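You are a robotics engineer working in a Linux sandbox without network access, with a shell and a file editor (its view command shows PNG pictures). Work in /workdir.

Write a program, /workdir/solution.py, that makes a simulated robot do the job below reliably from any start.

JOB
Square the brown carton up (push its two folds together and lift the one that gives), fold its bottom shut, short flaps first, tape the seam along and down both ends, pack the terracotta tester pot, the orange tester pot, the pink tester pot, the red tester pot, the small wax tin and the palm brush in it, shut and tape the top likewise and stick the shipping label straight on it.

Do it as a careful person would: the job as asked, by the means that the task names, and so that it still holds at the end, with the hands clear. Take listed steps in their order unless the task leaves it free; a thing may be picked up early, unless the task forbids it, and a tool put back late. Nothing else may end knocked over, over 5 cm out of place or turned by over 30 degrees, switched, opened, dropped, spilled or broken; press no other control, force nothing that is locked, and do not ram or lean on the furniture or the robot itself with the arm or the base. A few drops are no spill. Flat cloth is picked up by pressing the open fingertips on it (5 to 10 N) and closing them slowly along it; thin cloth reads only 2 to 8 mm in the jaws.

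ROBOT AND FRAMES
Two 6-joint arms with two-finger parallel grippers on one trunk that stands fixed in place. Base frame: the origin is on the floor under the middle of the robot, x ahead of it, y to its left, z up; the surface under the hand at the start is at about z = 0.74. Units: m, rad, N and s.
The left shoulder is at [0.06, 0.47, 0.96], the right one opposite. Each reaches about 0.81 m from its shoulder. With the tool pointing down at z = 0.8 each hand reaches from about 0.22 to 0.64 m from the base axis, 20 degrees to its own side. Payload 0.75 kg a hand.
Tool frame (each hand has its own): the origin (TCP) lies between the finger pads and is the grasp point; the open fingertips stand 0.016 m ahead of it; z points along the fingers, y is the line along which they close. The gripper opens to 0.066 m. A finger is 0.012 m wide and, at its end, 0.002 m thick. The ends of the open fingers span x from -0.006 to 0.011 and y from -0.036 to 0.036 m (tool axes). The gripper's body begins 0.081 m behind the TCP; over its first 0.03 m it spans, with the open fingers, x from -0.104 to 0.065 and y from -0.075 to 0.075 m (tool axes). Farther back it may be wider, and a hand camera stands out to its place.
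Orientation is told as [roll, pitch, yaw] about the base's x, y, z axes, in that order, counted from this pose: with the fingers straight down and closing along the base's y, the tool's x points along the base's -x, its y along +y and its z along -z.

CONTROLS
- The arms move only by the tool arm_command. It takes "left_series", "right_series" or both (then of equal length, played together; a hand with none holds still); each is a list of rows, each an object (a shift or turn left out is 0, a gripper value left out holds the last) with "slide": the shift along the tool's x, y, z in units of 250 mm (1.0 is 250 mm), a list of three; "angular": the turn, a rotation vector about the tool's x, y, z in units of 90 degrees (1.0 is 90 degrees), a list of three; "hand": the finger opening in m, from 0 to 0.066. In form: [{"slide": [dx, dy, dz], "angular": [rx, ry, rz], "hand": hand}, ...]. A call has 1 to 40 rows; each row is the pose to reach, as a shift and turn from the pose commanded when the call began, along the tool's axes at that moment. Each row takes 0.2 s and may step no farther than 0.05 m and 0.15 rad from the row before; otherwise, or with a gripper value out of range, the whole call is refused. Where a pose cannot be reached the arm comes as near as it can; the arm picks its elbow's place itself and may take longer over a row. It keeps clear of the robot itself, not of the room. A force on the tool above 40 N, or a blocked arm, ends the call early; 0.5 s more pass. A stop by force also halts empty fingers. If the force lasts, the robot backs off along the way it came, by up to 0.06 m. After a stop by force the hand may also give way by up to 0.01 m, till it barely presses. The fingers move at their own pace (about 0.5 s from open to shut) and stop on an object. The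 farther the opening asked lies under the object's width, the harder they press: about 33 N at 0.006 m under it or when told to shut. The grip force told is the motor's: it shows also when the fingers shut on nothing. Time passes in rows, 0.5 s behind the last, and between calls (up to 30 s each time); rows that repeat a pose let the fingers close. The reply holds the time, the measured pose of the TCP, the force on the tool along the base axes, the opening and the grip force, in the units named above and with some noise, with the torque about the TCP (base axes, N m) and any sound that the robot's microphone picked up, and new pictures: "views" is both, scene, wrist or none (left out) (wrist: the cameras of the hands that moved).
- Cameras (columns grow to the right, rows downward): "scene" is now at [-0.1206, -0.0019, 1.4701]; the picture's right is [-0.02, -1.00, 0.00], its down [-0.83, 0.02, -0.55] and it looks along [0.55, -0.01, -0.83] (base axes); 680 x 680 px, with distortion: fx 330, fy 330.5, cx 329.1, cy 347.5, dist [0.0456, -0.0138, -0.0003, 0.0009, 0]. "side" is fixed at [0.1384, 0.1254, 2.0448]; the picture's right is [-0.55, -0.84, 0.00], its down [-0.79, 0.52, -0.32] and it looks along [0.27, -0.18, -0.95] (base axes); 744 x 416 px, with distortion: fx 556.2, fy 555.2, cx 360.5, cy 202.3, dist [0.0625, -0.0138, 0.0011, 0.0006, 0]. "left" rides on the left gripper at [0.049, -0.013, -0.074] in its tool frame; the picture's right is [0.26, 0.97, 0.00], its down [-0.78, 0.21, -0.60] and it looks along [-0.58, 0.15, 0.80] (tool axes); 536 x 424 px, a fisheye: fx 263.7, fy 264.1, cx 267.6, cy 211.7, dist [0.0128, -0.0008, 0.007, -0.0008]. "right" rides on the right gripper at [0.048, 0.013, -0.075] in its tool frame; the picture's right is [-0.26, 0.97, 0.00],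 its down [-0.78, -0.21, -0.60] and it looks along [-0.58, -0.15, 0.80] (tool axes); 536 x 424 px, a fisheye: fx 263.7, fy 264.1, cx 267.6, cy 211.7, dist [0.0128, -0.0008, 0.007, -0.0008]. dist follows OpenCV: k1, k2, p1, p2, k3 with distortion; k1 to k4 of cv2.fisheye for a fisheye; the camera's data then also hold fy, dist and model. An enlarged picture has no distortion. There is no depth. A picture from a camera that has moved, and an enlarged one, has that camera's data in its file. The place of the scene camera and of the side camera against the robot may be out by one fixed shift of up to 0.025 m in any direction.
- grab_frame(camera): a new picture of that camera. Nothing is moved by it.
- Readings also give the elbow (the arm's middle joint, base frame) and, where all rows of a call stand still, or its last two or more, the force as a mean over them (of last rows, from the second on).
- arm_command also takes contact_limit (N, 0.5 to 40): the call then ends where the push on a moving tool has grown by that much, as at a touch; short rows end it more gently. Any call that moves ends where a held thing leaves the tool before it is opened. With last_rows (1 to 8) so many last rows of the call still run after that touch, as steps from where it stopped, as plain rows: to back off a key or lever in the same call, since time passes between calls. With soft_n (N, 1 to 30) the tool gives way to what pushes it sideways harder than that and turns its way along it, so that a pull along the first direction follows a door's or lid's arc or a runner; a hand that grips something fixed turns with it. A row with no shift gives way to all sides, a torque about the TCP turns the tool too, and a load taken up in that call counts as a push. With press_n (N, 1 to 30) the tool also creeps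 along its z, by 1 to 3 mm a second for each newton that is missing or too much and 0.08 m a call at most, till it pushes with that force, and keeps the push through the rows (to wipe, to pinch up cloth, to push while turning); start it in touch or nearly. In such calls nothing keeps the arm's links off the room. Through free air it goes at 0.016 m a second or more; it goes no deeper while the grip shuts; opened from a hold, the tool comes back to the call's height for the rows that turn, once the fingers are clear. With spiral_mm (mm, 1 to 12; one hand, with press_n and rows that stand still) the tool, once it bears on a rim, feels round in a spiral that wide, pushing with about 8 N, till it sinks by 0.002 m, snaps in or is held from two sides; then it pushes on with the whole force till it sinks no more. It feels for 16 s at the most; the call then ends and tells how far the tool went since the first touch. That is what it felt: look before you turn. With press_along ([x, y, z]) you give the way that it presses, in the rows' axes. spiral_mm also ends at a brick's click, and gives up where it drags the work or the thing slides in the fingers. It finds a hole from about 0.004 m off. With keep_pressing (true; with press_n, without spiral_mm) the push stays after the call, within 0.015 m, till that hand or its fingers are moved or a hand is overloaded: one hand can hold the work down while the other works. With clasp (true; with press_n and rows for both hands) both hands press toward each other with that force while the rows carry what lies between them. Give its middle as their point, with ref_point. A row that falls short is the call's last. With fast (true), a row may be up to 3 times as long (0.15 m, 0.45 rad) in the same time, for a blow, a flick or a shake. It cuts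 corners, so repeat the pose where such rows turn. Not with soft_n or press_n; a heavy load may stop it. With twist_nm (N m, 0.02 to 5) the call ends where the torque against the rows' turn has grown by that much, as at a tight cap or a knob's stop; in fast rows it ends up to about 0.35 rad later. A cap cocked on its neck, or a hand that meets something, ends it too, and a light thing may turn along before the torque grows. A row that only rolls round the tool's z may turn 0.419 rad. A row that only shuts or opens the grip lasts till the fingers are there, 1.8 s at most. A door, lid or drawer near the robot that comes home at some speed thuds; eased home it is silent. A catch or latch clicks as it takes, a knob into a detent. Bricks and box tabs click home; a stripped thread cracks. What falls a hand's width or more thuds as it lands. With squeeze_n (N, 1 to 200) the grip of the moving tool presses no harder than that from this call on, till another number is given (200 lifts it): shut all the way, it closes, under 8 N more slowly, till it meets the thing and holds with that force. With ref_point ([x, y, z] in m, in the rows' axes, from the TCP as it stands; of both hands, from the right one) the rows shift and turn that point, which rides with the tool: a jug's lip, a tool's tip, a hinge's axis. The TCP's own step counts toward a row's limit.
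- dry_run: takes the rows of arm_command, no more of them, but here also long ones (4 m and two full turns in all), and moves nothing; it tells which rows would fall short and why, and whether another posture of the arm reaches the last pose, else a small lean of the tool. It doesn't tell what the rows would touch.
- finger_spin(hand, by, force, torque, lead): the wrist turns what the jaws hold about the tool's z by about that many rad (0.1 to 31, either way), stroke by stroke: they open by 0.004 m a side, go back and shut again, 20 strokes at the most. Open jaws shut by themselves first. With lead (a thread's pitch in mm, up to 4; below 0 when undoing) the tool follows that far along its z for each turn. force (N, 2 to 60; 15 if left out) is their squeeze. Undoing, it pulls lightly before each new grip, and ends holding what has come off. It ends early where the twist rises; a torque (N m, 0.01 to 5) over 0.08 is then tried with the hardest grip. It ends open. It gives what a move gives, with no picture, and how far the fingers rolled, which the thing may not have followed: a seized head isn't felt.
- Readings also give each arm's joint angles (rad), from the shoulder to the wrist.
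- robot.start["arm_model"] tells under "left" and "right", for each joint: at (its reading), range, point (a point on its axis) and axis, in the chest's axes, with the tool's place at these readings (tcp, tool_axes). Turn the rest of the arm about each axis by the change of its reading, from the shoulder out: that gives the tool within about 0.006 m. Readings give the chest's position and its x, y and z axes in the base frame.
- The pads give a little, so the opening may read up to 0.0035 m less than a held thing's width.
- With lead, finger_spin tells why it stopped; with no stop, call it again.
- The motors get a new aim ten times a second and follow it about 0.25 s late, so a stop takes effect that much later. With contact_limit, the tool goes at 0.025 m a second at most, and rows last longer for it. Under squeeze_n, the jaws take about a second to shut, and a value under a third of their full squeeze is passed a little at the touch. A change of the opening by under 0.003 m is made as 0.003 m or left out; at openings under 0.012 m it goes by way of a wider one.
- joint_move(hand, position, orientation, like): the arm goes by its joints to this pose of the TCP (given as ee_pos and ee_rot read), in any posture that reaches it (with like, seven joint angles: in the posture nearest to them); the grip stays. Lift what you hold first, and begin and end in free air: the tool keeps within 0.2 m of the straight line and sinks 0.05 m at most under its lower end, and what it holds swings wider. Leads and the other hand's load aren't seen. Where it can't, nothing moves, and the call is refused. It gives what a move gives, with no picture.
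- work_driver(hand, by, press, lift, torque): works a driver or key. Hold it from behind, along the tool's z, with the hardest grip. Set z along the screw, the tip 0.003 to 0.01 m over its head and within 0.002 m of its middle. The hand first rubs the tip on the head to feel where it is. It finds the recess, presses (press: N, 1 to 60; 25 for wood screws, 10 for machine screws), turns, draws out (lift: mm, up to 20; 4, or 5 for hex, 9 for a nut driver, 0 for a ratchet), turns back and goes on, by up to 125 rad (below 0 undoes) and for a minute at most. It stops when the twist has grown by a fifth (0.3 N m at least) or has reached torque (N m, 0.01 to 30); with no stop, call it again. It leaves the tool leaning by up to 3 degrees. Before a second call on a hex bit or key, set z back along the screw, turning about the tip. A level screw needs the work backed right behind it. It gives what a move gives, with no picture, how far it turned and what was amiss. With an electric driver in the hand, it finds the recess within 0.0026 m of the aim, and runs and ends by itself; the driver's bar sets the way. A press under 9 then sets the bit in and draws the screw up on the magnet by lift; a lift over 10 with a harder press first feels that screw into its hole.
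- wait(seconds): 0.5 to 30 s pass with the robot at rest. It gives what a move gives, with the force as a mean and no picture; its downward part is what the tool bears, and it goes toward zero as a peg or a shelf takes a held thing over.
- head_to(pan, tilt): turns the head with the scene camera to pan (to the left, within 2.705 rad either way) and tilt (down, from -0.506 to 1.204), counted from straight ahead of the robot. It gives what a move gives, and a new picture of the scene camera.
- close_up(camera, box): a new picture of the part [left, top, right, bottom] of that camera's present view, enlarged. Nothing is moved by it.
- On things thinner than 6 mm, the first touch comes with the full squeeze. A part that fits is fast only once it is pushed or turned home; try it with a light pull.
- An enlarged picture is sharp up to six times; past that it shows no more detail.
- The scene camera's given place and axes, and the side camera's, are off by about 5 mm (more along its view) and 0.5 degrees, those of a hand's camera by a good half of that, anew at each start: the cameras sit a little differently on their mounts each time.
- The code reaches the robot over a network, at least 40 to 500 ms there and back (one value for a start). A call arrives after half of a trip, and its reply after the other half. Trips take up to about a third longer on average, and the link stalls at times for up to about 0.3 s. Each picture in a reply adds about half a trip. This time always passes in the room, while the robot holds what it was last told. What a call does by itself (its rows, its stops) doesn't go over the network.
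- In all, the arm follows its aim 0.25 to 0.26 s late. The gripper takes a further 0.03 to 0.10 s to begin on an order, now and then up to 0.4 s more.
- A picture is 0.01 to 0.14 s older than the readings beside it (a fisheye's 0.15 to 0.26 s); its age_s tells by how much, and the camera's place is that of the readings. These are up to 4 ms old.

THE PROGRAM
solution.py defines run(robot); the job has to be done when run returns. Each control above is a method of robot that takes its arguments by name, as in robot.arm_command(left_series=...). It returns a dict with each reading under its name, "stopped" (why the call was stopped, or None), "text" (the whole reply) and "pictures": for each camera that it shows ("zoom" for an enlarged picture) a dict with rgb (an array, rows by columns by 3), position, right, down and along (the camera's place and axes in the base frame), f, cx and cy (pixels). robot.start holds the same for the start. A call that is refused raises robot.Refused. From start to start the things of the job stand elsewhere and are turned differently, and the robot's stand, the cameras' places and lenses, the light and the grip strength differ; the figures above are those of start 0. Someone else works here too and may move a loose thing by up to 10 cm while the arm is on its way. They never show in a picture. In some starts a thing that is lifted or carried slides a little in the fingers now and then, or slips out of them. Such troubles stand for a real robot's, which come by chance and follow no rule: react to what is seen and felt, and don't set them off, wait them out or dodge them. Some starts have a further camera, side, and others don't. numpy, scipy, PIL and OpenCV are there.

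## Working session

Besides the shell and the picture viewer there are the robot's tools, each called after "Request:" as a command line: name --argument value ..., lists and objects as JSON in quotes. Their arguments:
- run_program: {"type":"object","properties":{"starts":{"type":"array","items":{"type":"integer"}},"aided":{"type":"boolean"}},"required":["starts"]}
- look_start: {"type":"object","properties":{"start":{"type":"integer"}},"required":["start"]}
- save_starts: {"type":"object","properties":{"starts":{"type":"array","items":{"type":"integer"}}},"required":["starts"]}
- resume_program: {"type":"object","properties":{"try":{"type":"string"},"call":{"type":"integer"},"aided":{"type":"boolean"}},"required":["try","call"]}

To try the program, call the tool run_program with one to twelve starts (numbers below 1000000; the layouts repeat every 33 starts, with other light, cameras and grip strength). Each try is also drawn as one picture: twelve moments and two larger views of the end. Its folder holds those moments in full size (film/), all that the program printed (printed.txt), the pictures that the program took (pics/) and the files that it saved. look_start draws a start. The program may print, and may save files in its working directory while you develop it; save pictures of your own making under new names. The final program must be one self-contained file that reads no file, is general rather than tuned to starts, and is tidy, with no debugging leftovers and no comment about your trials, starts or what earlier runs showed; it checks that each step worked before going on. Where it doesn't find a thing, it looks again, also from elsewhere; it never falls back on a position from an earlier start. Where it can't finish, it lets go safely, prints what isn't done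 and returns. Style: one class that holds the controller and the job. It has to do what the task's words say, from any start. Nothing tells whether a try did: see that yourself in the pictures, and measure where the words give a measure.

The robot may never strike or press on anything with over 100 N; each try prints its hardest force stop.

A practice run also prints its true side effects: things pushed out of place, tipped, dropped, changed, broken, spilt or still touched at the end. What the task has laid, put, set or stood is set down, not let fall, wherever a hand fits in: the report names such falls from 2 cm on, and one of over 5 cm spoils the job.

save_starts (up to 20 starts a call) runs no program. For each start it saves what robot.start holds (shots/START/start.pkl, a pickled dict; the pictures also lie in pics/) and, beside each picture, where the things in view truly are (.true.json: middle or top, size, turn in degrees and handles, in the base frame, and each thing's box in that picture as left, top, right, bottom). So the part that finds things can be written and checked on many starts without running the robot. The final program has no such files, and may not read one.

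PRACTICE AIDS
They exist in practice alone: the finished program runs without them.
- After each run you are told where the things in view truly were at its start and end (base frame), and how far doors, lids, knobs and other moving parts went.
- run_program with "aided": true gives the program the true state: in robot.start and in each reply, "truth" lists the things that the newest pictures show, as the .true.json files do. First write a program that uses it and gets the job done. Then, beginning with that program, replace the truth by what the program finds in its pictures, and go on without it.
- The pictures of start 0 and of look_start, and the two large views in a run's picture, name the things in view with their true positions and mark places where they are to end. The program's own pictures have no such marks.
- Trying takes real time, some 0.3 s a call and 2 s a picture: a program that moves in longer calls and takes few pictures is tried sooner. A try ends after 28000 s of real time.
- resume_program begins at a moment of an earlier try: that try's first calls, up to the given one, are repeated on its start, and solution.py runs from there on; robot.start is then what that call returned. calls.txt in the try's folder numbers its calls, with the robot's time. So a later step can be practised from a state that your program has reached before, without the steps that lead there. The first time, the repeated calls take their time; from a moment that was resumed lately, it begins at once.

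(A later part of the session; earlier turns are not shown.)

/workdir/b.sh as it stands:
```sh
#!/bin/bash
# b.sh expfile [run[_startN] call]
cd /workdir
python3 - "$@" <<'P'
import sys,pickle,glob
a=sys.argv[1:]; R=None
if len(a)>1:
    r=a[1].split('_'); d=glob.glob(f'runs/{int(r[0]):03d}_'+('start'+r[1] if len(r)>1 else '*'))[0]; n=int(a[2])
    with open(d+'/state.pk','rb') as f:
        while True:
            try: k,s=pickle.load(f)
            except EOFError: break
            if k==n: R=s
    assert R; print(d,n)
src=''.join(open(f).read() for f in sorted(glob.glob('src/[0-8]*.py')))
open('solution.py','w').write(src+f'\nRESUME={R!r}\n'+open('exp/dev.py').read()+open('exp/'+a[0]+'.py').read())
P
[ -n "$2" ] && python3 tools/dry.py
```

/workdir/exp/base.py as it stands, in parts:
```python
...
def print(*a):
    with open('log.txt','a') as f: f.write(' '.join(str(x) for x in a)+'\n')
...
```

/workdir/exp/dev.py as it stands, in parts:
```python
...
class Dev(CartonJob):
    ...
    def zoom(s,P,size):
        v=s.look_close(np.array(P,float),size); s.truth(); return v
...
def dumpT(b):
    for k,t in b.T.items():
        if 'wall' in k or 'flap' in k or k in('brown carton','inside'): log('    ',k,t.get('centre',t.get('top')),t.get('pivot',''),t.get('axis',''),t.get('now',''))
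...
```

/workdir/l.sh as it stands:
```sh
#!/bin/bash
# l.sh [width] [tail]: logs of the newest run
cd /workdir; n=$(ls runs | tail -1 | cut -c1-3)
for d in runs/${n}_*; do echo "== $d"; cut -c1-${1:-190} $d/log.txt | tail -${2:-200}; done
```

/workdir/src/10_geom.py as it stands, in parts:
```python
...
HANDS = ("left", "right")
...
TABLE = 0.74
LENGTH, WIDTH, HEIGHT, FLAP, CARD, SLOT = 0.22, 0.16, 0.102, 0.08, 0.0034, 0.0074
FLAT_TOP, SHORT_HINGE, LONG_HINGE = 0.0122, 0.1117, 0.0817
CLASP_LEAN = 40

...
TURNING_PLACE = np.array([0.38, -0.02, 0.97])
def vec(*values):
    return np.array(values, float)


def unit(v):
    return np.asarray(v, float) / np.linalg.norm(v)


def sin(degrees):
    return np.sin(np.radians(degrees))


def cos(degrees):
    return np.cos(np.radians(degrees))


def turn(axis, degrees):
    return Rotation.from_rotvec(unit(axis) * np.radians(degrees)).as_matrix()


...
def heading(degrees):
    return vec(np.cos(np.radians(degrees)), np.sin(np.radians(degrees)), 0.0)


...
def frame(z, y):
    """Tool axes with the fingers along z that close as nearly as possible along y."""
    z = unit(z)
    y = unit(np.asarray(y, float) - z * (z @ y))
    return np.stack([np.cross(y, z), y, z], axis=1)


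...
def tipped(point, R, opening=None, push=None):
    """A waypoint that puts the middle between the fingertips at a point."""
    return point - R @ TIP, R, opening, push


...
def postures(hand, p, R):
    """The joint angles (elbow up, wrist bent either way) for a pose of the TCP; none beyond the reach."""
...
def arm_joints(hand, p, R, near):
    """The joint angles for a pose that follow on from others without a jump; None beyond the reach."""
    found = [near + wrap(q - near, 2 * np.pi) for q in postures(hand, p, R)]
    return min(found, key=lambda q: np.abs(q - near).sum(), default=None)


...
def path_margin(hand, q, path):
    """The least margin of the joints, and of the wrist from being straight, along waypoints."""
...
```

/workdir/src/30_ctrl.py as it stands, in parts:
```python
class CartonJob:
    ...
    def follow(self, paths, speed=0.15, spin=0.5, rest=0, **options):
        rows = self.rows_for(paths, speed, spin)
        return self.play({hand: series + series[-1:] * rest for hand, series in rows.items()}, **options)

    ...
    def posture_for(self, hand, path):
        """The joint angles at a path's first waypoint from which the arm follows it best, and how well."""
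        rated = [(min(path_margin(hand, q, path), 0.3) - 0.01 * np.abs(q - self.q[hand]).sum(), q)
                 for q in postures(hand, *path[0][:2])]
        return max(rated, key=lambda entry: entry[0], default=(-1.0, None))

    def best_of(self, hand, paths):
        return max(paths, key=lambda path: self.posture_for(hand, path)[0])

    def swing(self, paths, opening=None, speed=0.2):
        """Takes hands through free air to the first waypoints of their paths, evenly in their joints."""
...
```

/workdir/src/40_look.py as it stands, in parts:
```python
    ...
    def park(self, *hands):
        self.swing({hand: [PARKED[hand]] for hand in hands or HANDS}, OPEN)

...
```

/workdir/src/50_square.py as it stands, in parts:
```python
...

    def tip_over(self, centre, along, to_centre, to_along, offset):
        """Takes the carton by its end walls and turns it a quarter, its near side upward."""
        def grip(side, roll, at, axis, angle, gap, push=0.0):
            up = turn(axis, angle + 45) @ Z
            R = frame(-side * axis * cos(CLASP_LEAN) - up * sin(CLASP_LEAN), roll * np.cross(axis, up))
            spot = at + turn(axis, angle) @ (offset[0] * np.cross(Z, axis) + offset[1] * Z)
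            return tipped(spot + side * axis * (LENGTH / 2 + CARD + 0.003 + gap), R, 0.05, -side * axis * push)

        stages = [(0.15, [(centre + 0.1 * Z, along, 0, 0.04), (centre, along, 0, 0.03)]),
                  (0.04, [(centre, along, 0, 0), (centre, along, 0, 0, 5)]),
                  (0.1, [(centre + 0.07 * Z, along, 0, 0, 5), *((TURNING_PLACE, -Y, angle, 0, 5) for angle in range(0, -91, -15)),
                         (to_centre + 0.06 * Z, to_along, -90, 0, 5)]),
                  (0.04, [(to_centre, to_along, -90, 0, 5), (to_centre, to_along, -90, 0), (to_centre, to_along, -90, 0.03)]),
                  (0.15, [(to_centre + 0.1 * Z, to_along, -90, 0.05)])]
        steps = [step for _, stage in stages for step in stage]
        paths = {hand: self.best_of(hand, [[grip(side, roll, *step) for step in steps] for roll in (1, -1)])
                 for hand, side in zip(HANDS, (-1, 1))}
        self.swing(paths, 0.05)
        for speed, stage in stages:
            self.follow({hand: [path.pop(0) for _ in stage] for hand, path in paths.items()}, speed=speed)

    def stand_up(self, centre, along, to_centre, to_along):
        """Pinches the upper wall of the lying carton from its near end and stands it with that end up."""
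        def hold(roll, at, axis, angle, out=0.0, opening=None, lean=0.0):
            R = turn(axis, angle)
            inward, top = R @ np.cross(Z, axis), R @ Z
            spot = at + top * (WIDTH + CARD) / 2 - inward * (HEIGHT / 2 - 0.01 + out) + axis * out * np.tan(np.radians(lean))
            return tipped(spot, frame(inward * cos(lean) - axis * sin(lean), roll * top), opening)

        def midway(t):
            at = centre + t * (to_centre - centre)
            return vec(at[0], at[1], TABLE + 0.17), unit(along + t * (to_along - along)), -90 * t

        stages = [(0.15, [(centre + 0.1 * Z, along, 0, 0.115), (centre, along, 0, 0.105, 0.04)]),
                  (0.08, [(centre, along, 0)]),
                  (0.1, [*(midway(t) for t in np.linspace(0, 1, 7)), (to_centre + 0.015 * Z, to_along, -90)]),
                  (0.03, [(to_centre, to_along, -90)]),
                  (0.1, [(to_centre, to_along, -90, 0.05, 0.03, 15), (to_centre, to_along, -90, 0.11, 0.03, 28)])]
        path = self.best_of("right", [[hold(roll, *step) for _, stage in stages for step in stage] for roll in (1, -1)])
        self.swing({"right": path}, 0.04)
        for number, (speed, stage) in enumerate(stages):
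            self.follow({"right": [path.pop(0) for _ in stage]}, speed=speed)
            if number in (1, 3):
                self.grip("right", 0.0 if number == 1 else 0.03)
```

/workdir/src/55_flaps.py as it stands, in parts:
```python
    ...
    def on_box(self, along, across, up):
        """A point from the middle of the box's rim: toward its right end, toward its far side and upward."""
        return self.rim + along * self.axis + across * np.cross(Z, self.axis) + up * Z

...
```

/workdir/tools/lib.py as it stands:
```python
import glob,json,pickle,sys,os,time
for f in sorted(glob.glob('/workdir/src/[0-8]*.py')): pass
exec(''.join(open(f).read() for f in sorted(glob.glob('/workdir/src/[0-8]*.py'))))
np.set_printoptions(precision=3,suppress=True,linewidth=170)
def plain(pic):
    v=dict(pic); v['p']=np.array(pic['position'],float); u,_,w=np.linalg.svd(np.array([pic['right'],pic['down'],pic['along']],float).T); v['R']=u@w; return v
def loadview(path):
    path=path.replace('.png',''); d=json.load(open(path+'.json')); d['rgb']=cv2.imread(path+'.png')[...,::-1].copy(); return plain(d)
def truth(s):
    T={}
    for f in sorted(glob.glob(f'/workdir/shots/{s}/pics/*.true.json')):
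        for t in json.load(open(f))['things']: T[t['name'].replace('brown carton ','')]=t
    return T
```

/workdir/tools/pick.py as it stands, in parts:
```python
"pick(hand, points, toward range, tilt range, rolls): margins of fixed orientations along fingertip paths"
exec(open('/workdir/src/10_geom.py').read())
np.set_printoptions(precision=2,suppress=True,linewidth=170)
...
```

```bash
cd /workdir && ./l.sh 200 70; python3 tools/m.py last -k zoom -c 4 -s 400
```

```text
== runs/064_start22
    roller [33.  2. 80.] gun true-model None axis [ -1. -57.   1.]
#161 t=385 r tip=[ 0.584 -0.473  1.088] d=[-3 -2 -7] dR=[0 1 0] F=[-10   3  -7] o=21.7 g=33
  @162 brown carton [0.326, -0.223, 0.871] y-60.0 t90 | red tape gun [0.567, -0.474, 1.05] y124.0 t88 | Bb=90 Fb=90 Rb=90 Rw=89
#164 t=394 r tip=[ 0.474 -0.439  0.901] d=[ -2   2 -10] dR=[0 1 0] F=[ 9  2 -7] o=21.7 g=33
#165 joints r by 0.01 in 0.9s [ -3   2 -10] [-0.1  1.   0.3] 
#166 t=398 r tip=[ 0.474 -0.437  0.773] d=[-3  2 -8] dR=[0 1 0] F=[1 3 0] o=21.7 g=33
#167 joints r by 0.01 in 0.9s [ -5   2 -10] [-0.2  1.2  0.1] 
#168 t=400 r tip=[ 0.476 -0.443  0.777] d=[-1 -4  0] dR=[0 2 0] F=[ -2   0 -10] o=21.7 g=32
  @169 brown carton [0.326, -0.223, 0.871] y-60.0 t90 | red tape gun [0.514, -0.419, 0.794] y10.0 t2 | Fb=90 Ft=0 Rb=90 Rw=89
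#170 t=402 r tip=[ 0.481 -0.443  0.751] d=[ 4 -4  6] dR=[0 0 0] F=[-6  0  6] o=21.7 g=33
  @171 brown carton [0.326, -0.223, 0.871] y-60.0 t90 | red tape gun [0.518, -0.419, 0.769] y10.0 t0 | Bt=2 Ft=0 Rb=90 Rw=89
#172 t=404 r tip=[ 0.481 -0.443  0.751] d=[ 4 -4  5] dR=[0 0 0] F=[-5  0  3] o=49.8 g=0
  @173 brown carton [0.326, -0.223, 0.871] y-60.0 t90 | red tape gun [0.518, -0.418, 0.769] y10.0 t0 | Bt=2 Ft=0 Rb=90 Rw=89
#174 t=405 r tip=[ 0.459 -0.443  0.786] d=[ 0 -1  0] dR=[0 0 0] F=[ 5  1 -6] o=49.8 g=0
  @175 brown carton [0.326, -0.223, 0.871] y-60.0 t90 | red tape gun [0.518, -0.418, 0.769] y10.0 t0 | Fb=90 Ft=0 Rb=90 Rw=89
#176 t=408 r tip=[ 0.477 -0.437  0.908] d=[0 1 1] dR=[0 0 0] F=[-1  2 -5] o=49.8 g=0
#177 joints r by 0.03 in 0.8s [0 2 2] [-0.1 -0.2  0.2] 
#178 t=413 r tip=[ 0.276 -0.52   0.986] d=[1 0 2] dR=[ 0 -1  0] F=[ 1  0 -2] o=49.8 g=0
#179 joints r by 0.01 in 0.9s [-1  0  2] [ 0.1 -0.2 -0.2] 
  @180 brown carton [0.326, -0.223, 0.871] y-60.0 t90 | red tape gun [0.518, -0.418, 0.769] y10.0 t0 | Fb=90 Ft=0 Rb=90 Rw=89
  box [ 0.397 -0.183  0.922] -60.1 moved [0. 0. 0.] n 2
#181 t=422 l tip=[ 0.319 -0.049  0.962] d=[ 0 -2  1] dR=[0 0 0] F=[-2  8  0] o=50.4 g=0
#182 joints l by 0.01 in 0.9s [ 0 -1  1] [-0.2 -0.2 -0.2] 
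#183 t=427 r tip=[ 0.474 -0.318  0.961] d=[-1  0  0] dR=[0 0 0] F=[-8  0  0] o=49.8 g=0
#184 joints r by 0.01 in 0.9s [0 1 1] [0.2 0.  0.2] 
#185 t=429 l tip=[ 0.324 -0.057  0.862] d=[ 0 -1  1] dR=[0 0 0] F=[-3  7  3] o=50.4 g=0
#185 t=429 r tip=[ 0.471 -0.31   0.86 ] d=[ 0  0 -1] dR=[0 0 0] F=[1 0 3] o=49.8 g=0
  @186 brown carton [0.326, -0.223, 0.871] y-60.0 t90 | red tape gun [0.518, -0.418, 0.769] y10.0 t0 | Fb=90 Lb=90 Lt=-0 Lw=89 Rb=90 Rw=89
#187 t=432 l tip=[ 0.34  -0.084  0.862] d=[ 1 -2  1] dR=[ 1 -1 -1] F=[-7 17  3] o=50.4 g=0
#187 t=432 r tip=[ 0.456 -0.284  0.861] d=[1 0 0] dR=[0 0 0] F=[ 9 -6 -5] o=49.8 g=0
  @188 brown carton [0.327, -0.225, 0.872] y-59.0 t90 | Bb=90 Fb=90 Lb=90 Lt=-0 Lw=89 Rb=90 Rw=89
#190 t=442 l tip=[ 0.4   -0.053  0.93 ] d=[0 0 0] dR=[0 0 0] F=[ 4 -3  3] o=49.8 g=0
#190 t=442 r tip=[ 0.466 -0.254  0.942] d=[0 0 0] dR=[0 0 0] F=[12  2  3] o=49.2 g=0
    ['stopped in row 2 (right hand): the force on the tool passed its limit at 40 N (the readings are from after the stop); the commanded pose is now the measured one']
  @191 brown carton [0.356, -0.225, 0.906] y-60.0 t90 | Bb=90 Bw=91 Fb=90 Lb=90 Lt=1 Lw=89 Rb=90
#192 t=445 l tip=[ 0.412 -0.057  0.936] d=[0 0 0] dR=[0 0 0] F=[ 4 -2  1] o=49.8 g=0
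#192 t=445 r tip=[ 0.477 -0.258  0.938] d=[0 0 0] dR=[0 0 0] F=[5 0 2] o=50.1 g=0
    ['stopped in row 11 (right hand): the force on the tool passed its limit at 40 N (the readings are from after the stop); the commanded pose is now the measured one']
  @193 brown carton [0.368, -0.229, 0.907] y-60.0 t89 | Bb=90 Bw=91 Fb=90 Lb=90 Lt=2 Lw=89 Rb=90
#194 t=446 l tip=[ 0.382 -0.007  0.936] d=[ 0 -3 13] dR=[-1 -1  0] F=[ 8 -6 -2] o=50.4 g=0
#194 t=446 r tip=[ 0.48  -0.321  0.933] d=[1 1 9] dR=[ 0 -1 -1] F=[-15   0   0] o=49.6 g=0
  @195 brown carton [0.336, -0.175, 0.871] y-67.0 t90 | Bb=90 Fb=90 Lb=90 Lt=2 Lw=89 Rb=90 Rw=89
#196 t=454 l tip=[0.294 0.419 0.991] d=[-1 -1  7] dR=[ 0 -1  0] F=[ 5 -3  1] o=66.0 g=0
#197 joints l by 0.03 in 0.8s [-1 -1  3] [-0.5 -0.3  0.2] 
#198 t=461 r tip=[ 0.276 -0.52   0.99 ] d=[0 0 6] dR=[ 0 -1  0] F=[6 1 2] o=65.7 g=0
#199 joints r by 0.02 in 0.9s [0 0 3] [-0.2 -1.2  0.1] 
     brown carton [0.336, -0.175, 0.871]   
     inside [0.411, -0.143, 0.916]   
     left bottom flap [0.384, -0.079, 0.918] [0.369, -0.041, 0.918] [0.93, 0.37, 0.0] 90.0
     left wall [0.369, -0.041, 0.871] [0.444, -0.013, 0.871] [0.0, 0.0, 1.0] 88.8
     right wall [0.456, -0.247, 0.871] [0.381, -0.275, 0.871] [0.0, 0.0, 1.0] 88.8
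     right bottom flap [0.441, -0.209, 0.918] [0.456, -0.247, 0.918] [-0.93, -0.37, 0.0] 90.0
     back bottom flap [0.451, -0.129, 0.922] [0.488, -0.114, 0.922] [0.39, -0.92, 0.0] 90.3
     front bottom flap [0.374, -0.159, 0.922] [0.336, -0.175, 0.922] [-0.39, 0.92, 0.0] 90.2
     left top flap [0.369, -0.042, 0.784] [0.369, -0.041, 0.825] [-0.93, -0.37, 0.0] 1.5
runs/064_start22 12
```

View /workdir/tmp/m.png

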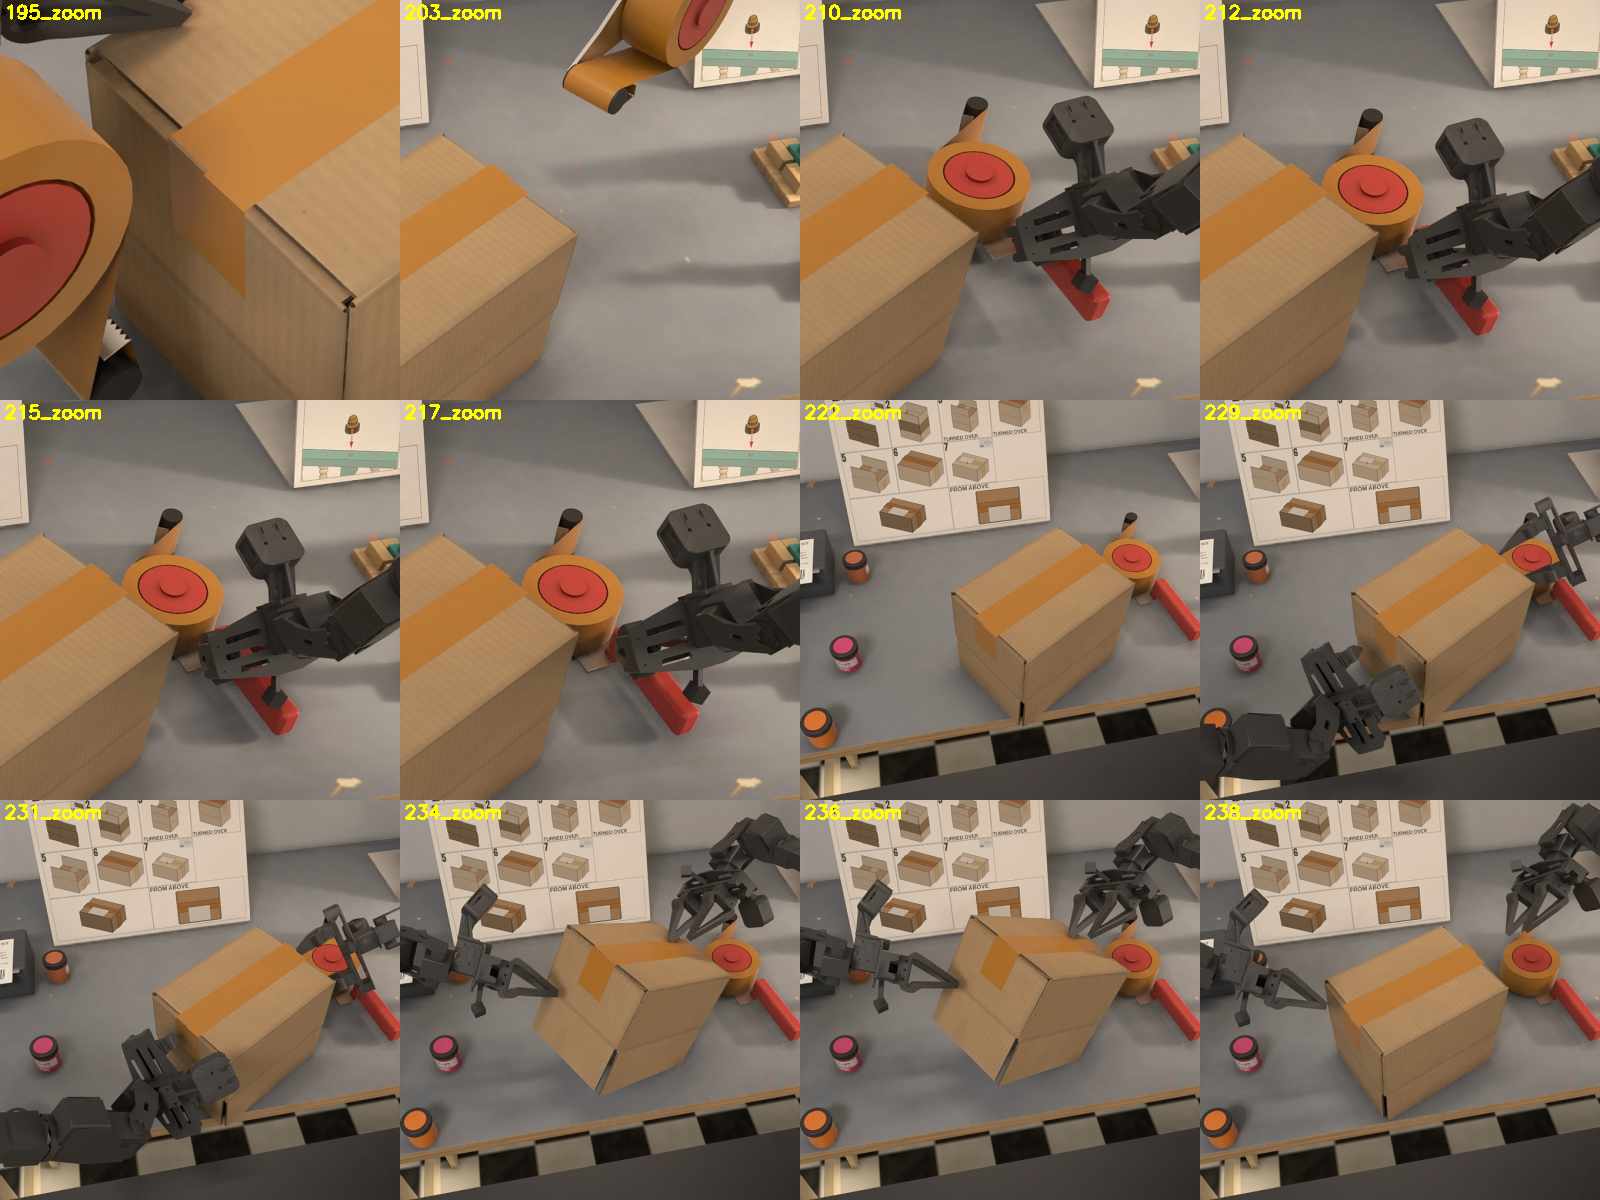

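```bash
cd /workdir && python3 - <<'E'
f='src/50_square.py'; s=open(f).read()
i=s.index('    def tip_over'); j=s.index('    def stand_up')
s=s[:i]+'''    def turn_over(self, to_place, to_axis):
        """Clasps the box by its end walls, near its open end so that its weight helps, and turns it a half."""
        def clasp(side, roll, at, axis, angle, lean, gap=0.0, push=CLASP):
            up = turn(axis, angle) @ Z
            R = frame(-side * axis * cos(lean) - up * sin(lean), roll * np.cross(axis, up))
            return tipped(at + side * axis * (LENGTH / 2 + CARD + 0.0045 * abs(sin(lean)) + gap), R, 0.04, -side * axis * push)

        start, end = self.on_box(0, 0, 0.01 - HEIGHT), vec(*to_place[:2], TABLE + HEIGHT + CARD - 0.01)

        def stages(half):
            return [(0.15, [(start + 0.12 * Z, self.axis, 0, 45, 0.04, 0), (start, self.axis, 0, 45, 0.025, 0)]),
                    (0.04, [(start, self.axis, 0, 45, 0, 0), (start, self.axis, 0, 45)]),
                    (0.08, [(start + 0.06 * Z, self.axis, 0, 45), ((start + 0.1 * Z + TURNING_PLACE) / 2, unit(self.axis - Y), 0, 30),
                            *((TURNING_PLACE, -Y, half * t, 0) for t in np.linspace(0, 1, 7))]),
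                    (0.08, [((end + 0.1 * Z + TURNING_PLACE) / 2, unit(to_axis - Y), half, -30), (end + 0.06 * Z, to_axis, half, -45)]),
                    (0.04, [(end, to_axis, half, -45)]),
                    (0.04, [(end, to_axis, half, -45, 0, 0), (end, to_axis, half, -45, 0.025, 0)]),
                    (0.15, [(end + 0.13 * Z, to_axis, half, -45, 0.05, 0)])]

        def paths(half):
            steps = [step for _, stage in stages(half) for step in stage]
            return {hand: self.best_of(hand, [[clasp(side, roll, *step) for step in steps] for roll in (1, -1)])
                    for hand, side in zip(HANDS, (-1, 1))}

        best = max((paths(half) for half in (180, -180)), key=lambda both: min(self.posture_for(*entry)[0] for entry in both.items()))
        self.swing(best, 0.04)
        for speed, stage in stages(180):
            self.follow({hand: [path.pop(0) for _ in stage] for hand, path in best.items()}, speed=speed, spin=0.4)

'''+s[j:]
open(f,'w').write(s)
f='src/10_geom.py'; s=open(f).read()
s=s.replace('CLASP_LEAN = 40','CLASP = 8')
open(f,'w').write(s)
E
cat > exp/e47.py <<'E'
def script(b):
    b.watch=(vec(.40,-.12,.9),.6)
    pf=b.posture_for
    b.turn_over(vec(.398,-.186),heading(-60))
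    b.park(); b.zoom(*b.watch); dumpT(b)
E
./b.sh e47 64 180; tail -30 tmp/dry/log.txt | cut -c1-150
```

```text
runs/064_start22 180
DRY #189: joint step 0.97
DRY t=29 Traceback (most recent call last):
  File "solution.py", line 990, in run
  File "solution.py", line 1054, in script
  File "solution.py", line 738, in turn_over
  File "solution.py", line 944, in follow
  File "solution.py", line 519, in follow
  File "solution.py", line 967, in play
  File "solution.py", line 492, in play
  File "solution.py", line 484, in led_rows
RuntimeError: the left hand can't reach [ 0.335 -0.06   0.91 ] (joints [-1.095  0.485  1.613  0.038  0.226 -3.191])

#181 t=5 l tip=[ 0.318 -0.051  0.947] d=[-1 -4 -3] dR=[ 0  0 -1] F=[0 0 0] o=40.0 g=0
    ['']
#182 joints l by 0.01 in 0.0s [-1 -4 -3] [ 0.2 -0.2 -0.6] 
#183 t=11 r tip=[ 0.475 -0.316  0.947] d=[ 0  3 -3] dR=[0 0 1] F=[0 0 0] o=40.0 g=0
    ['']
#184 joints r by 0.01 in 0.0s [ 0  3 -3] [0.3 0.2 0.5] 
#185 t=13 l tip=[ 0.328 -0.061  0.826] d=[ 2 -1 -4] dR=[0 0 0] F=[0 0 0] o=40.0 g=0
#185 t=13 r tip=[ 0.464 -0.303  0.824] d=[-4  2 -6] dR=[0 1 0] F=[0 0 0] o=40.0 g=0
    ['']
  @186  | 
#187 t=15 l tip=[ 0.347 -0.088  0.836] d=[ 8 -7  6] dR=[-2 -1  0] F=[0 0 0] o=40.0 g=0
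#187 t=15 r tip=[ 0.442 -0.245  0.845] d=[-14  39  15] dR=[4 2 1] F=[0 0 0] o=40.0 g=0
    ['']
  @188  | 
#190 t=29 l tip=[0.361 0.079 0.971] d=[-19 -14   1] dR=[ 0  0 -3] F=[0 0 0] o=40.0 g=0
#190 t=29 r tip=[ 0.362 -0.119  0.971] d=[-18  14   1] dR=[0 0 3] F=[0 0 0] o=40.0 g=0
    ['']
  @191  | 
Traceback (most recent call last):
  File "solution.py", line 990, in run
  File "solution.py", line 1054, in script
  File "solution.py", line 738, in turn_over
  File "solution.py", line 944, in follow
  File "solution.py", line 519, in follow
  File "solution.py", line 967, in play
  File "solution.py", line 492, in play
  File "solution.py", line 484, in led_rows
RuntimeError: the left hand can't reach [ 0.335 -0.06   0.91 ] (joints [-1.095  0.485  1.613  0.038  0.226 -3.191])
```

```bash
cd /workdir && cat > tmp/q.py <<'E'
import sys; sys.path.insert(0,'tools')
from lib import *
def clasp(side, roll, at, axis, angle, lean, gap=0.0):
    up = turn(axis, angle) @ Z
    R = frame(-side * axis * cos(lean) - up * sin(lean), roll * np.cross(axis, up))
    return tipped(at + side * axis * (LENGTH / 2 + CARD + 0.0045 * abs(sin(lean)) + gap), R)
start=vec(.397,-.183,.83); end=vec(.398,-.186,.835); A=heading(-60)
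for TP,ty in ((vec(.38,-.02,.97),-90),(vec(.40,-.08,.97),-90),(vec(.36,-.05,1.0),-100)):
 T=heading(ty)
 for hand,side in (('left',-1),('right',1)):
  for half in (180,-180):
   for roll in (1,-1):
    L=45
    st=[(start+.12*Z,A,0,L,.04),(start,A,0,L),(start+.06*Z,A,0,L),((start+.1*Z+TP)/2,unit(A+T),0,38),(TP,T,0,30),*((TP,T,half*t,0) for t in np.linspace(0,1,7)),(TP,T,half,-30),((end+.1*Z+TP)/2,unit(A+T),half,-38),(end+.06*Z,A,half,-L),(end,A,half,-L)]
    P=[clasp(side,roll,*s) for s in st]
    for q in postures(hand,*P[0][:2]):
      m=path_margin(hand,q,P)
      if m>0:
        Q=[q]
        for p in P[1:]:
          Q.append(arm_joints(hand,*p[:2],Q[-1]))
        Q=np.array(Q); print(TP,hand,half,roll,round(m,2),'q4',np.round(Q[:,3],1)[[0,1,4,5,11,15]],'q5',np.round(Q[:,4],1)[[0,1,4,5,11,15]],'q6',np.round(Q[:,5],1)[[0,1,4,5,11,15]])
E
python3 tmp/q.py
```

```text
[ 0.38 -0.02  0.97] right 180 1 0.15 q4 [-2.5 -2.4 -1.8 -1.3 -1.3 -2.4] q5 [-1.7 -1.4 -0.9 -1.4 -1.4 -1.4] q6 [ 1.   0.9  1.2  0.6 -2.6 -2.3]
[ 0.38 -0.02  0.97] right 180 -1 0.51 q4 [0.7 0.7 1.3 1.9 1.9 0.7] q5 [1.7 1.4 1.  1.4 1.4 1.4] q6 [ 1.   0.8  1.2  0.6 -2.5 -2.3]
[ 0.38 -0.02  0.97] right -180 1 0.51 q4 [0.7 0.7 1.3 1.9 1.9 0.7] q5 [1.7 1.4 0.9 1.4 1.4 1.4] q6 [-2.1 -2.3 -2.  -2.5  0.6  0.9]
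[ 0.38 -0.02  0.97] right -180 -1 0.15 q4 [-2.5 -2.4 -1.8 -1.3 -1.3 -2.4] q5 [-1.7 -1.4 -1.  -1.4 -1.4 -1.4] q6 [-2.1 -2.3 -2.  -2.6  0.6  0.9]
[ 0.4  -0.08  0.97] right 180 1 0.15 q4 [-2.5 -2.4 -1.9 -1.4 -1.4 -2.4] q5 [-1.7 -1.4 -1.1 -1.5 -1.5 -1.4] q6 [ 1.   0.9  1.1  0.6 -2.5 -2.3]
[ 0.4  -0.08  0.97] right 180 -1 0.51 q4 [0.7 0.7 1.2 1.7 1.7 0.7] q5 [1.7 1.4 1.1 1.5 1.5 1.4] q6 [ 1.   0.8  1.1  0.6 -2.5 -2.3]
[ 0.4  -0.08  0.97] right -180 1 0.51 q4 [0.7 0.7 1.2 1.7 1.7 0.7] q5 [1.7 1.4 1.1 1.5 1.5 1.4] q6 [-2.1 -2.3 -2.  -2.5  0.6  0.9]
[ 0.4  -0.08  0.97] right -180 -1 0.15 q4 [-2.5 -2.4 -1.9 -1.4 -1.4 -2.4] q5 [-1.7 -1.4 -1.1 -1.5 -1.5 -1.4] q6 [-2.1 -2.3 -2.  -2.5  0.6  0.9]
[ 0.36 -0.05  1.  ] right 180 1 0.15 q4 [-2.5 -2.4 -1.8 -1.1 -1.1 -2.4] q5 [-1.7 -1.4 -0.8 -1.3 -1.3 -1.4] q6 [ 1.   0.9  1.3  0.5 -2.6 -2.3]
[ 0.36 -0.05  1.  ] right 180 -1 0.44 q4 [0.7 0.7 1.4 2.  2.  0.7] q5 [1.7 1.4 0.8 1.3 1.3 1.4] q6 [ 1.   0.8  1.3  0.5 -2.6 -2.3]
[ 0.36 -0.05  1.  ] right -180 1 0.44 q4 [0.7 0.7 1.3 2.  2.  0.7] q5 [1.7 1.4 0.8 1.3 1.3 1.4] q6 [-2.1 -2.3 -1.8 -2.6  0.5  0.9]
[ 0.36 -0.05  1.  ] right -180 -1 0.15 q4 [-2.5 -2.4 -1.8 -1.1 -1.1 -2.4] q5 [-1.7 -1.4 -0.8 -1.3 -1.3 -1.4] q6 [-2.1 -2.3 -1.9 -2.6  0.5  0.9]
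```

```bash
cd /workdir && cat > tmp/q.py <<'E'
import sys; sys.path.insert(0,'tools')
from lib import *
def clasp(side, roll, at, axis, angle, lean, gap=0.0):
    up = turn(axis, angle) @ Z
    R = frame(-side * axis * cos(lean) - up * sin(lean), roll * np.cross(axis, up))
    return tipped(at + side * axis * (LENGTH / 2 + CARD + 0.0045 * abs(sin(lean)) + gap), R)
start=vec(.397,-.183,.835); end=vec(.398,-.186,.835); A=heading(-60)
for TP,ty in ((vec(.38,-.02,.97),-90),):
 T=heading(ty)
 for hand,side in (('left',-1),):
  for a0 in (-45,-30,-20,20,30,45):
   for half in (180,-180):
    for roll in (1,-1):
     L=45
     st=[(start+.12*Z,A,a0,L,.04),(start,A,a0,L),(start+.06*Z,A,a0,L),((start+.1*Z+TP)/2,unit(A+T),a0,38),(TP,T,a0,30),*((TP,T,a0+half*t,0) for t in np.linspace(0,1,7)),(TP,T,a0+half,-30),((end+.1*Z+TP)/2,unit(A+T),a0+half,-38),(end+.06*Z,A,a0+half,-L),(end,A,a0+half,-L)]
     P=[clasp(side,roll,*s) for s in st]
     for q in postures(hand,*P[0][:2]):
      m=path_margin(hand,q,P)
      if m>0:
        Q=[q]
        for p in P[1:]:
          Q.append(arm_joints(hand,*p[:2],Q[-1]))
        Q=np.array(Q); print(a0,half,roll,round(m,2),'q4',np.round(Q[:,3],1)[[0,1,4,5,11,15]],'q5',np.round(Q[:,4],1)[[0,1,4,5,11,15]],'q6',np.round(Q[:,5],1)[[0,1,4,5,11,15]])
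E
python3 tmp/q.py
```

```text
-45 180 1 0.37 q4 [-1.4 -1.7 -1.3 -2.  -1.9 -1.6] q5 [0.7 0.6 1.3 1.3 1.3 0.6] q6 [-2.3 -2.  -1.9 -1.4  1.7  1.1]
-45 180 -1 0.37 q4 [1.8 1.5 1.9 1.2 1.2 1.5] q5 [-0.7 -0.7 -1.3 -1.3 -1.3 -0.6] q6 [-2.3 -2.  -1.9 -1.4  1.8  1.2]
-45 -180 1 0.37 q4 [1.8 1.5 1.9 1.2 1.2 1.5] q5 [-0.7 -0.6 -1.3 -1.3 -1.3 -0.6] q6 [ 0.8  1.2  1.2  1.8 -1.4 -2. ]
-45 -180 -1 0.37 q4 [-1.4 -1.6 -1.3 -1.9 -2.  -1.6] q5 [0.7 0.7 1.3 1.3 1.3 0.6] q6 [ 0.8  1.1  1.2  1.7 -1.4 -2. ]
-30 180 1 0.26 q4 [-1.1 -1.5 -1.3 -2.  -1.9 -1.4] q5 [0.5 0.4 1.2 1.3 1.3 0.4] q6 [-2.5 -2.  -1.7 -1.1  2.   1.1]
-30 180 -1 0.26 q4 [2.1 1.7 1.9 1.2 1.2 1.7] q5 [-0.5 -0.4 -1.2 -1.3 -1.3 -0.4] q6 [-2.5 -2.1 -1.7 -1.1  2.   1.1]
-30 -180 1 0.26 q4 [2.1 1.7 1.9 1.2 1.2 1.7] q5 [-0.5 -0.4 -1.2 -1.3 -1.3 -0.4] q6 [ 0.7  1.2  1.4  2.  -1.1 -2.1]
-30 -180 -1 0.26 q4 [-1.  -1.4 -1.3 -1.9 -2.  -1.5] q5 [0.5 0.4 1.2 1.3 1.3 0.4] q6 [ 0.6  1.1  1.4  2.  -1.1 -2. ]
-20 180 1 0.19 q4 [-0.7 -1.3 -1.3 -2.  -1.9 -1.2] q5 [0.4 0.3 1.1 1.3 1.3 0.3] q6 [-2.7 -2.1 -1.6 -0.9  2.2  0.9]
-20 180 -1 0.19 q4 [2.4 2.  1.9 1.2 1.2 1.9] q5 [-0.4 -0.3 -1.1 -1.3 -1.3 -0.3] q6 [-2.7 -2.2 -1.6 -1.   2.2  1. ]
-20 -180 1 0.19 q4 [2.4 1.9 1.9 1.2 1.2 2. ] q5 [-0.4 -0.3 -1.1 -1.3 -1.3 -0.3] q6 [ 0.5  1.   1.6  2.2 -1.  -2.2]
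-20 -180 -1 0.19 q4 [-0.7 -1.2 -1.3 -1.9 -2.  -1.3] q5 [0.4 0.3 1.1 1.3 1.3 0.3] q6 [ 0.4  0.9  1.6  2.2 -0.9 -2.1]
20 180 1 0.09 q4 [-2.3 -1.9 -1.6 -2.  -2.  -2. ] q5 [-0.5 -0.4  0.7  1.3  1.3 -0.4] q6 [-0.7 -1.1 -0.7 -0.2  2.9  2.1]
20 180 -1 0.09 q4 [0.8 1.2 1.6 1.2 1.2 1.2] q5 [ 0.5  0.4 -0.7 -1.3 -1.3  0.4] q6 [-0.6 -1.  -0.8 -0.3  2.9  2.1]
20 -180 1 0.09 q4 [0.9 1.2 1.6 1.2 1.2 1.2] q5 [ 0.5  0.4 -0.7 -1.3 -1.3  0.4] q6 [ 2.5  2.   2.4  2.9 -0.3 -1. ]
20 -180 -1 0.09 q4 [-2.3 -2.  -1.5 -2.  -2.  -1.9] q5 [-0.5 -0.4  0.7  1.3  1.3 -0.4] q6 [ 2.5  2.1  2.4  2.9 -0.2 -1.1]
45 180 1 0.06 q4 [-1.8 -1.6  1.   1.2  1.2 -1.7] q5 [-0.8 -0.8 -0.6 -1.3 -1.3 -0.8] q6 [-0.8 -1.1 -3.  -2.9  0.2  2.1]
45 -180 -1 0.06 q4 [-1.9 -1.7  1.   1.2  1.2 -1.6] q5 [-0.8 -0.8 -0.6 -1.3 -1.3 -0.8] q6 [ 2.3  2.1  0.1  0.2 -2.9 -1.1]
```

```bash
cd /workdir && python3 - <<'E'
f='src/50_square.py'; s=open(f).read()
s=s.replace('''            up = turn(axis, angle) @ Z
            R = frame(-side''','''            up = turn(axis, angle - 30 * (side < 0)) @ Z
            R = frame(-side''')
s=s.replace('self.on_box(0, 0, 0.01 - HEIGHT), vec(*to_place[:2], TABLE + HEIGHT + CARD - 0.01)','self.on_box(0, 0, 0.016 - HEIGHT), vec(*to_place[:2], TABLE + HEIGHT + CARD - 0.016)')
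s=s.replace('unit(self.axis - Y), 0, 30),\n','unit(self.axis - Y), 0, 38), (TURNING_PLACE, -Y, 0, 30),\n')
s=s.replace('[((end + 0.1 * Z + TURNING_PLACE) / 2, unit(to_axis - Y), half, -30),','[(TURNING_PLACE, -Y, half, -30), ((end + 0.1 * Z + TURNING_PLACE) / 2, unit(to_axis - Y), half, -38),')
open(f,'w').write(s)
E
./b.sh e47 64 180; grep -v "''" tmp/dry/log.txt | cut -c1-150 | tail -20
```

```text
runs/064_start22 180
DRY t=51 ok
#190 t=30 l tip=[0.36  0.079 0.974] d=[-20 -14   4] dR=[ 0  0 -3] F=[0 0 0] o=40.0 g=0
#190 t=30 r tip=[ 0.362 -0.119  0.971] d=[-18  14   1] dR=[0 0 3] F=[0 0 0] o=40.0 g=0
  @191  | 
#192 t=34 l tip=[ 0.348 -0.09   0.893] d=[ 8 -5  3] dR=[-1  1  2] F=[0 0 0] o=40.0 g=0
#192 t=34 r tip=[ 0.446 -0.252  0.899] d=[-10  35   9] dR=[5 2 2] F=[0 0 0] o=40.0 g=0
  @193  | 
#194 t=37 l tip=[ 0.344 -0.086  0.827] d=[ 4 -1 -3] dR=[-1  1  2] F=[0 0 0] o=40.0 g=0
#194 t=37 r tip=[ 0.443 -0.253  0.834] d=[-13  34   5] dR=[4 3 1] F=[0 0 0] o=40.0 g=0
  @195  | 
#196 t=39 l tip=[ 0.329 -0.061  0.834] d=[2 2 5] dR=[0 0 0] F=[0 0 0] o=40.0 g=0
#196 t=39 r tip=[ 0.469 -0.311  0.826] d=[ 1 -2 -3] dR=[0 0 0] F=[0 0 0] o=40.0 g=0
  @197  | 
#198 t=41 l tip=[ 0.318 -0.042  0.969] d=[ 3  0 10] dR=[-1  0  0] F=[0 0 0] o=40.0 g=0
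#198 t=41 r tip=[ 0.483 -0.332  0.966] d=[ 2 -2  7] dR=[ 0 -1  0] F=[0 0 0] o=40.0 g=0
  @199  | 
#200 t=47 l tip=[0.293 0.422 0.983] d=[-3  2 -1] dR=[0 0 0] F=[0 0 0] o=66.0 g=0
#201 joints l by 0.01 in 0.0s [-3  2 -1] [ 0.2  0.2 -0. ] 
#202 t=51 r tip=[ 0.274 -0.521  0.983] d=[-2 -1 -1] dR=[0 0 0] F=[0 0 0] o=66.0 g=0
#203 joints r by 0.01 in 0.0s [-2 -1 -1] [-0.  -0.1 -0. ] 
  @204  | 
```

Request:
resume_program --try "064_start22" --call 180 --aided true

```text
start 22: the program ran to its end; ended at 470 s after 24 calls; force stops 0; side effects: none; picture: runs/065_start22/film.png
truly, at the start (base frame, m): brown carton middle [0.48, -0.005, 0.742], turned -90.0 degrees; terracotta tester pot middle [0.656, 0.117, 0.766], turned 44.0 degrees; brown carton inside top [0.435, -0.005, 0.823], turned -90.0 degrees; orange tester pot middle [0.316, 0.181, 0.766], turned 121.0 degrees; pink tester pot middle [0.449, 0.139, 0.766], turned -119.0 degrees; red tester pot middle [0.467, 0.268, 0.766], turned -69.0 degrees; small wax tin middle [0.548, 0.328, 0.754], turned -126.0 degrees; palm brush middle [0.35, 0.31, 0.771], turned 65.0 degrees; shipping label middle [0.64, 0.225, 0.815], turned -90.0 degrees; brown carton left bottom flap middle [0.393, 0.025, 0.748], turned to 0.0 degrees (shut 90.0, open 0.0); brown carton front bottom flap middle [0.389, -0.005, 0.742], turned to 0.0 degrees (shut 90.0, open 0.0); brown carton left wall middle [0.48, 0.025, 0.748], turned to 2.0 degrees (shut 90.0, open 0.0); brown carton back bottom flap middle [0.389, -0.165, 0.751], turned to 0.0 degrees (shut 90.0, open 0.0); brown carton back wall middle [0.48, -0.165, 0.751], turned to 178.0 degrees (shut 90.0, open 0.0); brown carton left top flap middle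 [0.567, 0.025, 0.748], turned to 0.0 degrees (shut 90.0, open 0.0); brown carton front top flap middle [0.571, -0.005, 0.742], turned to 0.0 degrees (shut 90.0, open 0.0)
truly, at the end (base frame, m): brown carton middle [0.225, -0.099, 0.864], turned -68.0 degrees; terracotta tester pot middle [0.656, 0.117, 0.766], turned 44.0 degrees; brown carton inside top [0.299, -0.068, 0.913], turned -68.0 degrees; orange tester pot middle [0.316, 0.181, 0.766], turned 121.0 degrees; pink tester pot middle [0.449, 0.139, 0.766], turned -119.0 degrees; red tester pot middle [0.467, 0.268, 0.766], turned -69.0 degrees; small wax tin middle [0.548, 0.328, 0.754], turned -126.0 degrees; palm brush middle [0.35, 0.31, 0.771], turned 65.0 degrees; shipping label middle [0.64, 0.225, 0.815], turned -90.0 degrees; spindle middle [0.415, -0.665, 0.808], turned -90.0 degrees; spindle middle [0.415, -0.725, 0.808], turned -90.0 degrees; red tape gun middle [0.518, -0.418, 0.769], turned 10.0 degrees; brown carton right wall middle [0.343, -0.173, 0.87], turned to 88.9 degrees (shut 90.0, open 0.0); brown carton right bottom flap middle [0.326, -0.135, 0.916], turned to 89.9 degrees (shut 90.0, open 0.0); cracked spindle middle [0.57, -0.753, 0.818], turned -90.0 degrees; brown carton left wall middle [0.26, 0.034, 0.866], turned to 88.9 degrees (shut 90.0, open 0.0)
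truly, parts that move: brown carton left bottom flap turns from 90 (shut) to 0 (open) degrees: 0 at the start, 0 to 90 on the way, 89.9 at the end; brown carton front bottom flap turns from 90 (shut) to 0 (open) degrees: 0 at the start, 0 to 90.2 on the way, 90.1 at the end; brown carton left wall turns from 90 (shut) to 0 (open) degrees: 2 at the start, 2 to 88.9 on the way, 88.9 at the end; brown carton back bottom flap turns from 90 (shut) to 0 (open) degrees: 0 at the start, 0 to 90.3 on the way, 90.2 at the end; brown carton back wall turns from 90 (shut) to 0 (open) degrees: 178 at the start, 91.1 to 178 on the way, 91.1 at the end; brown carton left top flap turns from 90 (shut) to 0 (open) degrees: 0 at the start, -1.5 to 1.2 on the way, 1.2 at the end; brown carton front top flap turns from 90 (shut) to 0 (open) degrees: 0 at the start, 0 to 0.3 on the way, 0.3 at the end; brown carton right bottom flap turns from 90 (shut) to 0 (open) degrees: 90 at the start, 89.9 to 90 on the way, 89.9 at the end
```

```bash
cd /workdir && ./l.sh 200 70 | grep -v '^     '; python3 tools/m.py last -k zoom -c 4 -s 400
```

```text
== runs/065_start22
#181 t=419 l tip=[ 0.318 -0.047  0.958] d=[-1  0  2] dR=[0 0 0] F=[-4  5  1] o=40.4 g=0
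#182 joints l by 0.01 in 0.8s [ 0 -1  2] [-0.3 -0.   0.2] 
#183 t=426 r tip=[ 0.474 -0.317  0.955] d=[-2  2 -1] dR=[0 0 0] F=[-10  -2   0] o=39.8 g=0
#184 joints r by 0.01 in 0.9s [ 0  2 -1] [0.4 0.3 0.2] 
#185 t=428 l tip=[ 0.327 -0.061  0.837] d=[ 1 -1  1] dR=[0 0 0] F=[-4  6  4] o=40.4 g=0
#185 t=428 r tip=[ 0.468 -0.304  0.836] d=[1 1 0] dR=[0 0 0] F=[ 2 -1  3] o=39.8 g=0
  @186 brown carton [0.326, -0.223, 0.871] y-60.0 t90 | red tape gun [0.518, -0.418, 0.769] y10.0 t0 | Bw=91 Lb=90 Lt=-0 Lw=89 Rb=90 Rw=89
#187 t=431 l tip=[ 0.336 -0.085  0.836] d=[-3 -3  0] dR=[0 1 0] F=[-8 16  4] o=40.4 g=0
#187 t=431 r tip=[ 0.463 -0.282  0.842] d=[8 2 6] dR=[ 3  0 -3] F=[ 16 -14  -4] o=39.8 g=0
  @188 brown carton [0.326, -0.226, 0.871] y-59.0 t90 | Bb=90 Bw=91 Lb=90 Lt=-0 Lw=89 Rb=90 Rw=89
#190 t=446 l tip=[0.365 0.08  0.971] d=[-15 -13   1] dR=[ 0  0 -2] F=[ 6 -2 -4] o=40.4 g=0
#190 t=446 r tip=[ 0.366 -0.119  0.97 ] d=[-14  14   0] dR=[0 0 2] F=[ 3  0 -2] o=39.8 g=0
  @191 brown carton [0.173, -0.117, 0.849] y-90.0 t80 | Bb=90 Bt=-7 Bw=91 Fb=90 Lb=90 Rb=90 Rw=89
#192 t=451 l tip=[ 0.359 -0.087  0.909] d=[20 -2 19] dR=[-3  0  3] F=[-3  8  6] o=40.6 g=1
#192 t=451 r tip=[ 0.443 -0.25   0.901] d=[-13  37  12] dR=[5 2 1] F=[-10  -1   1] o=39.8 g=0
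  @193 brown carton [0.174, -0.137, 0.86] y-90.0 t86 | Bb=90 Bt=-7 Bw=91 Fb=90 Lb=90 Lw=89 Rb=90
#194 t=453 l tip=[ 0.367 -0.098  0.904] d=[ 27 -13  74] dR=[-8 -1  5] F=[-5 11 34] o=42.4 g=7
#194 t=453 r tip=[ 0.446 -0.251  0.84 ] d=[-10  36  10] dR=[4 2 1] F=[2 0 3] o=39.8 g=0
  @195 brown carton [0.174, -0.149, 0.863] y-90.0 t88 | Bb=90 Bt=-11 Bw=91 Fb=90 Lb=90 Lt=-2 Lw=89
#196 t=456 l tip=[ 0.37  -0.076  0.907] d=[ 42 -12  78] dR=[-8 -2  5] F=[ 16 -16  27] o=41.8 g=5
#196 t=456 r tip=[ 0.468 -0.308  0.829] d=[-1  0 -1] dR=[0 0 0] F=[-9  0  2] o=39.8 g=0
  @197 brown carton [0.183, -0.146, 0.87] y-85.0 t88 | red tape gun [0.518, -0.418, 0.769] y10.0 t0 | Bb=90 Bt=-11 Bw=91 Fb=90 Lb=90 Lw=89
#198 t=458 l tip=[ 0.324 -0.039  0.963] d=[10  3  3] dR=[-1  0  1] F=[ 1  0 -4] o=40.4 g=0
#198 t=458 r tip=[ 0.481 -0.33   0.957] d=[-1  0 -2] dR=[0 0 0] F=[-1  0 -4] o=39.8 g=0
  @199 brown carton [0.21, -0.143, 0.853] y-66.0 t61 | Bb=90 Bt=-7 Bw=91 Fb=90 Lb=90 Lt=1 Lw=89
#200 t=464 l tip=[0.295 0.419 0.984] d=[-1 -1  0] dR=[0 0 0] F=[ 4 -2  1] o=66.0 g=0
#201 joints l by 0.01 in 0.9s [-1  0  0] [ 0.1  0.1 -0.1] 
#202 t=469 r tip=[ 0.276 -0.521  0.984] d=[ 1 -1  0] dR=[0 0 0] F=[5 0 3] o=65.8 g=0
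#203 joints r by 0.01 in 0.9s [ 0 -1  0] [ 0.  -0.1 -0. ] 
  @204 brown carton [0.225, -0.099, 0.864] y-68.0 t87 | red tape gun [0.518, -0.418, 0.769] y10.0 t0 | Lw=89 Rb=90 Rw=89
runs/065_start22 9
```

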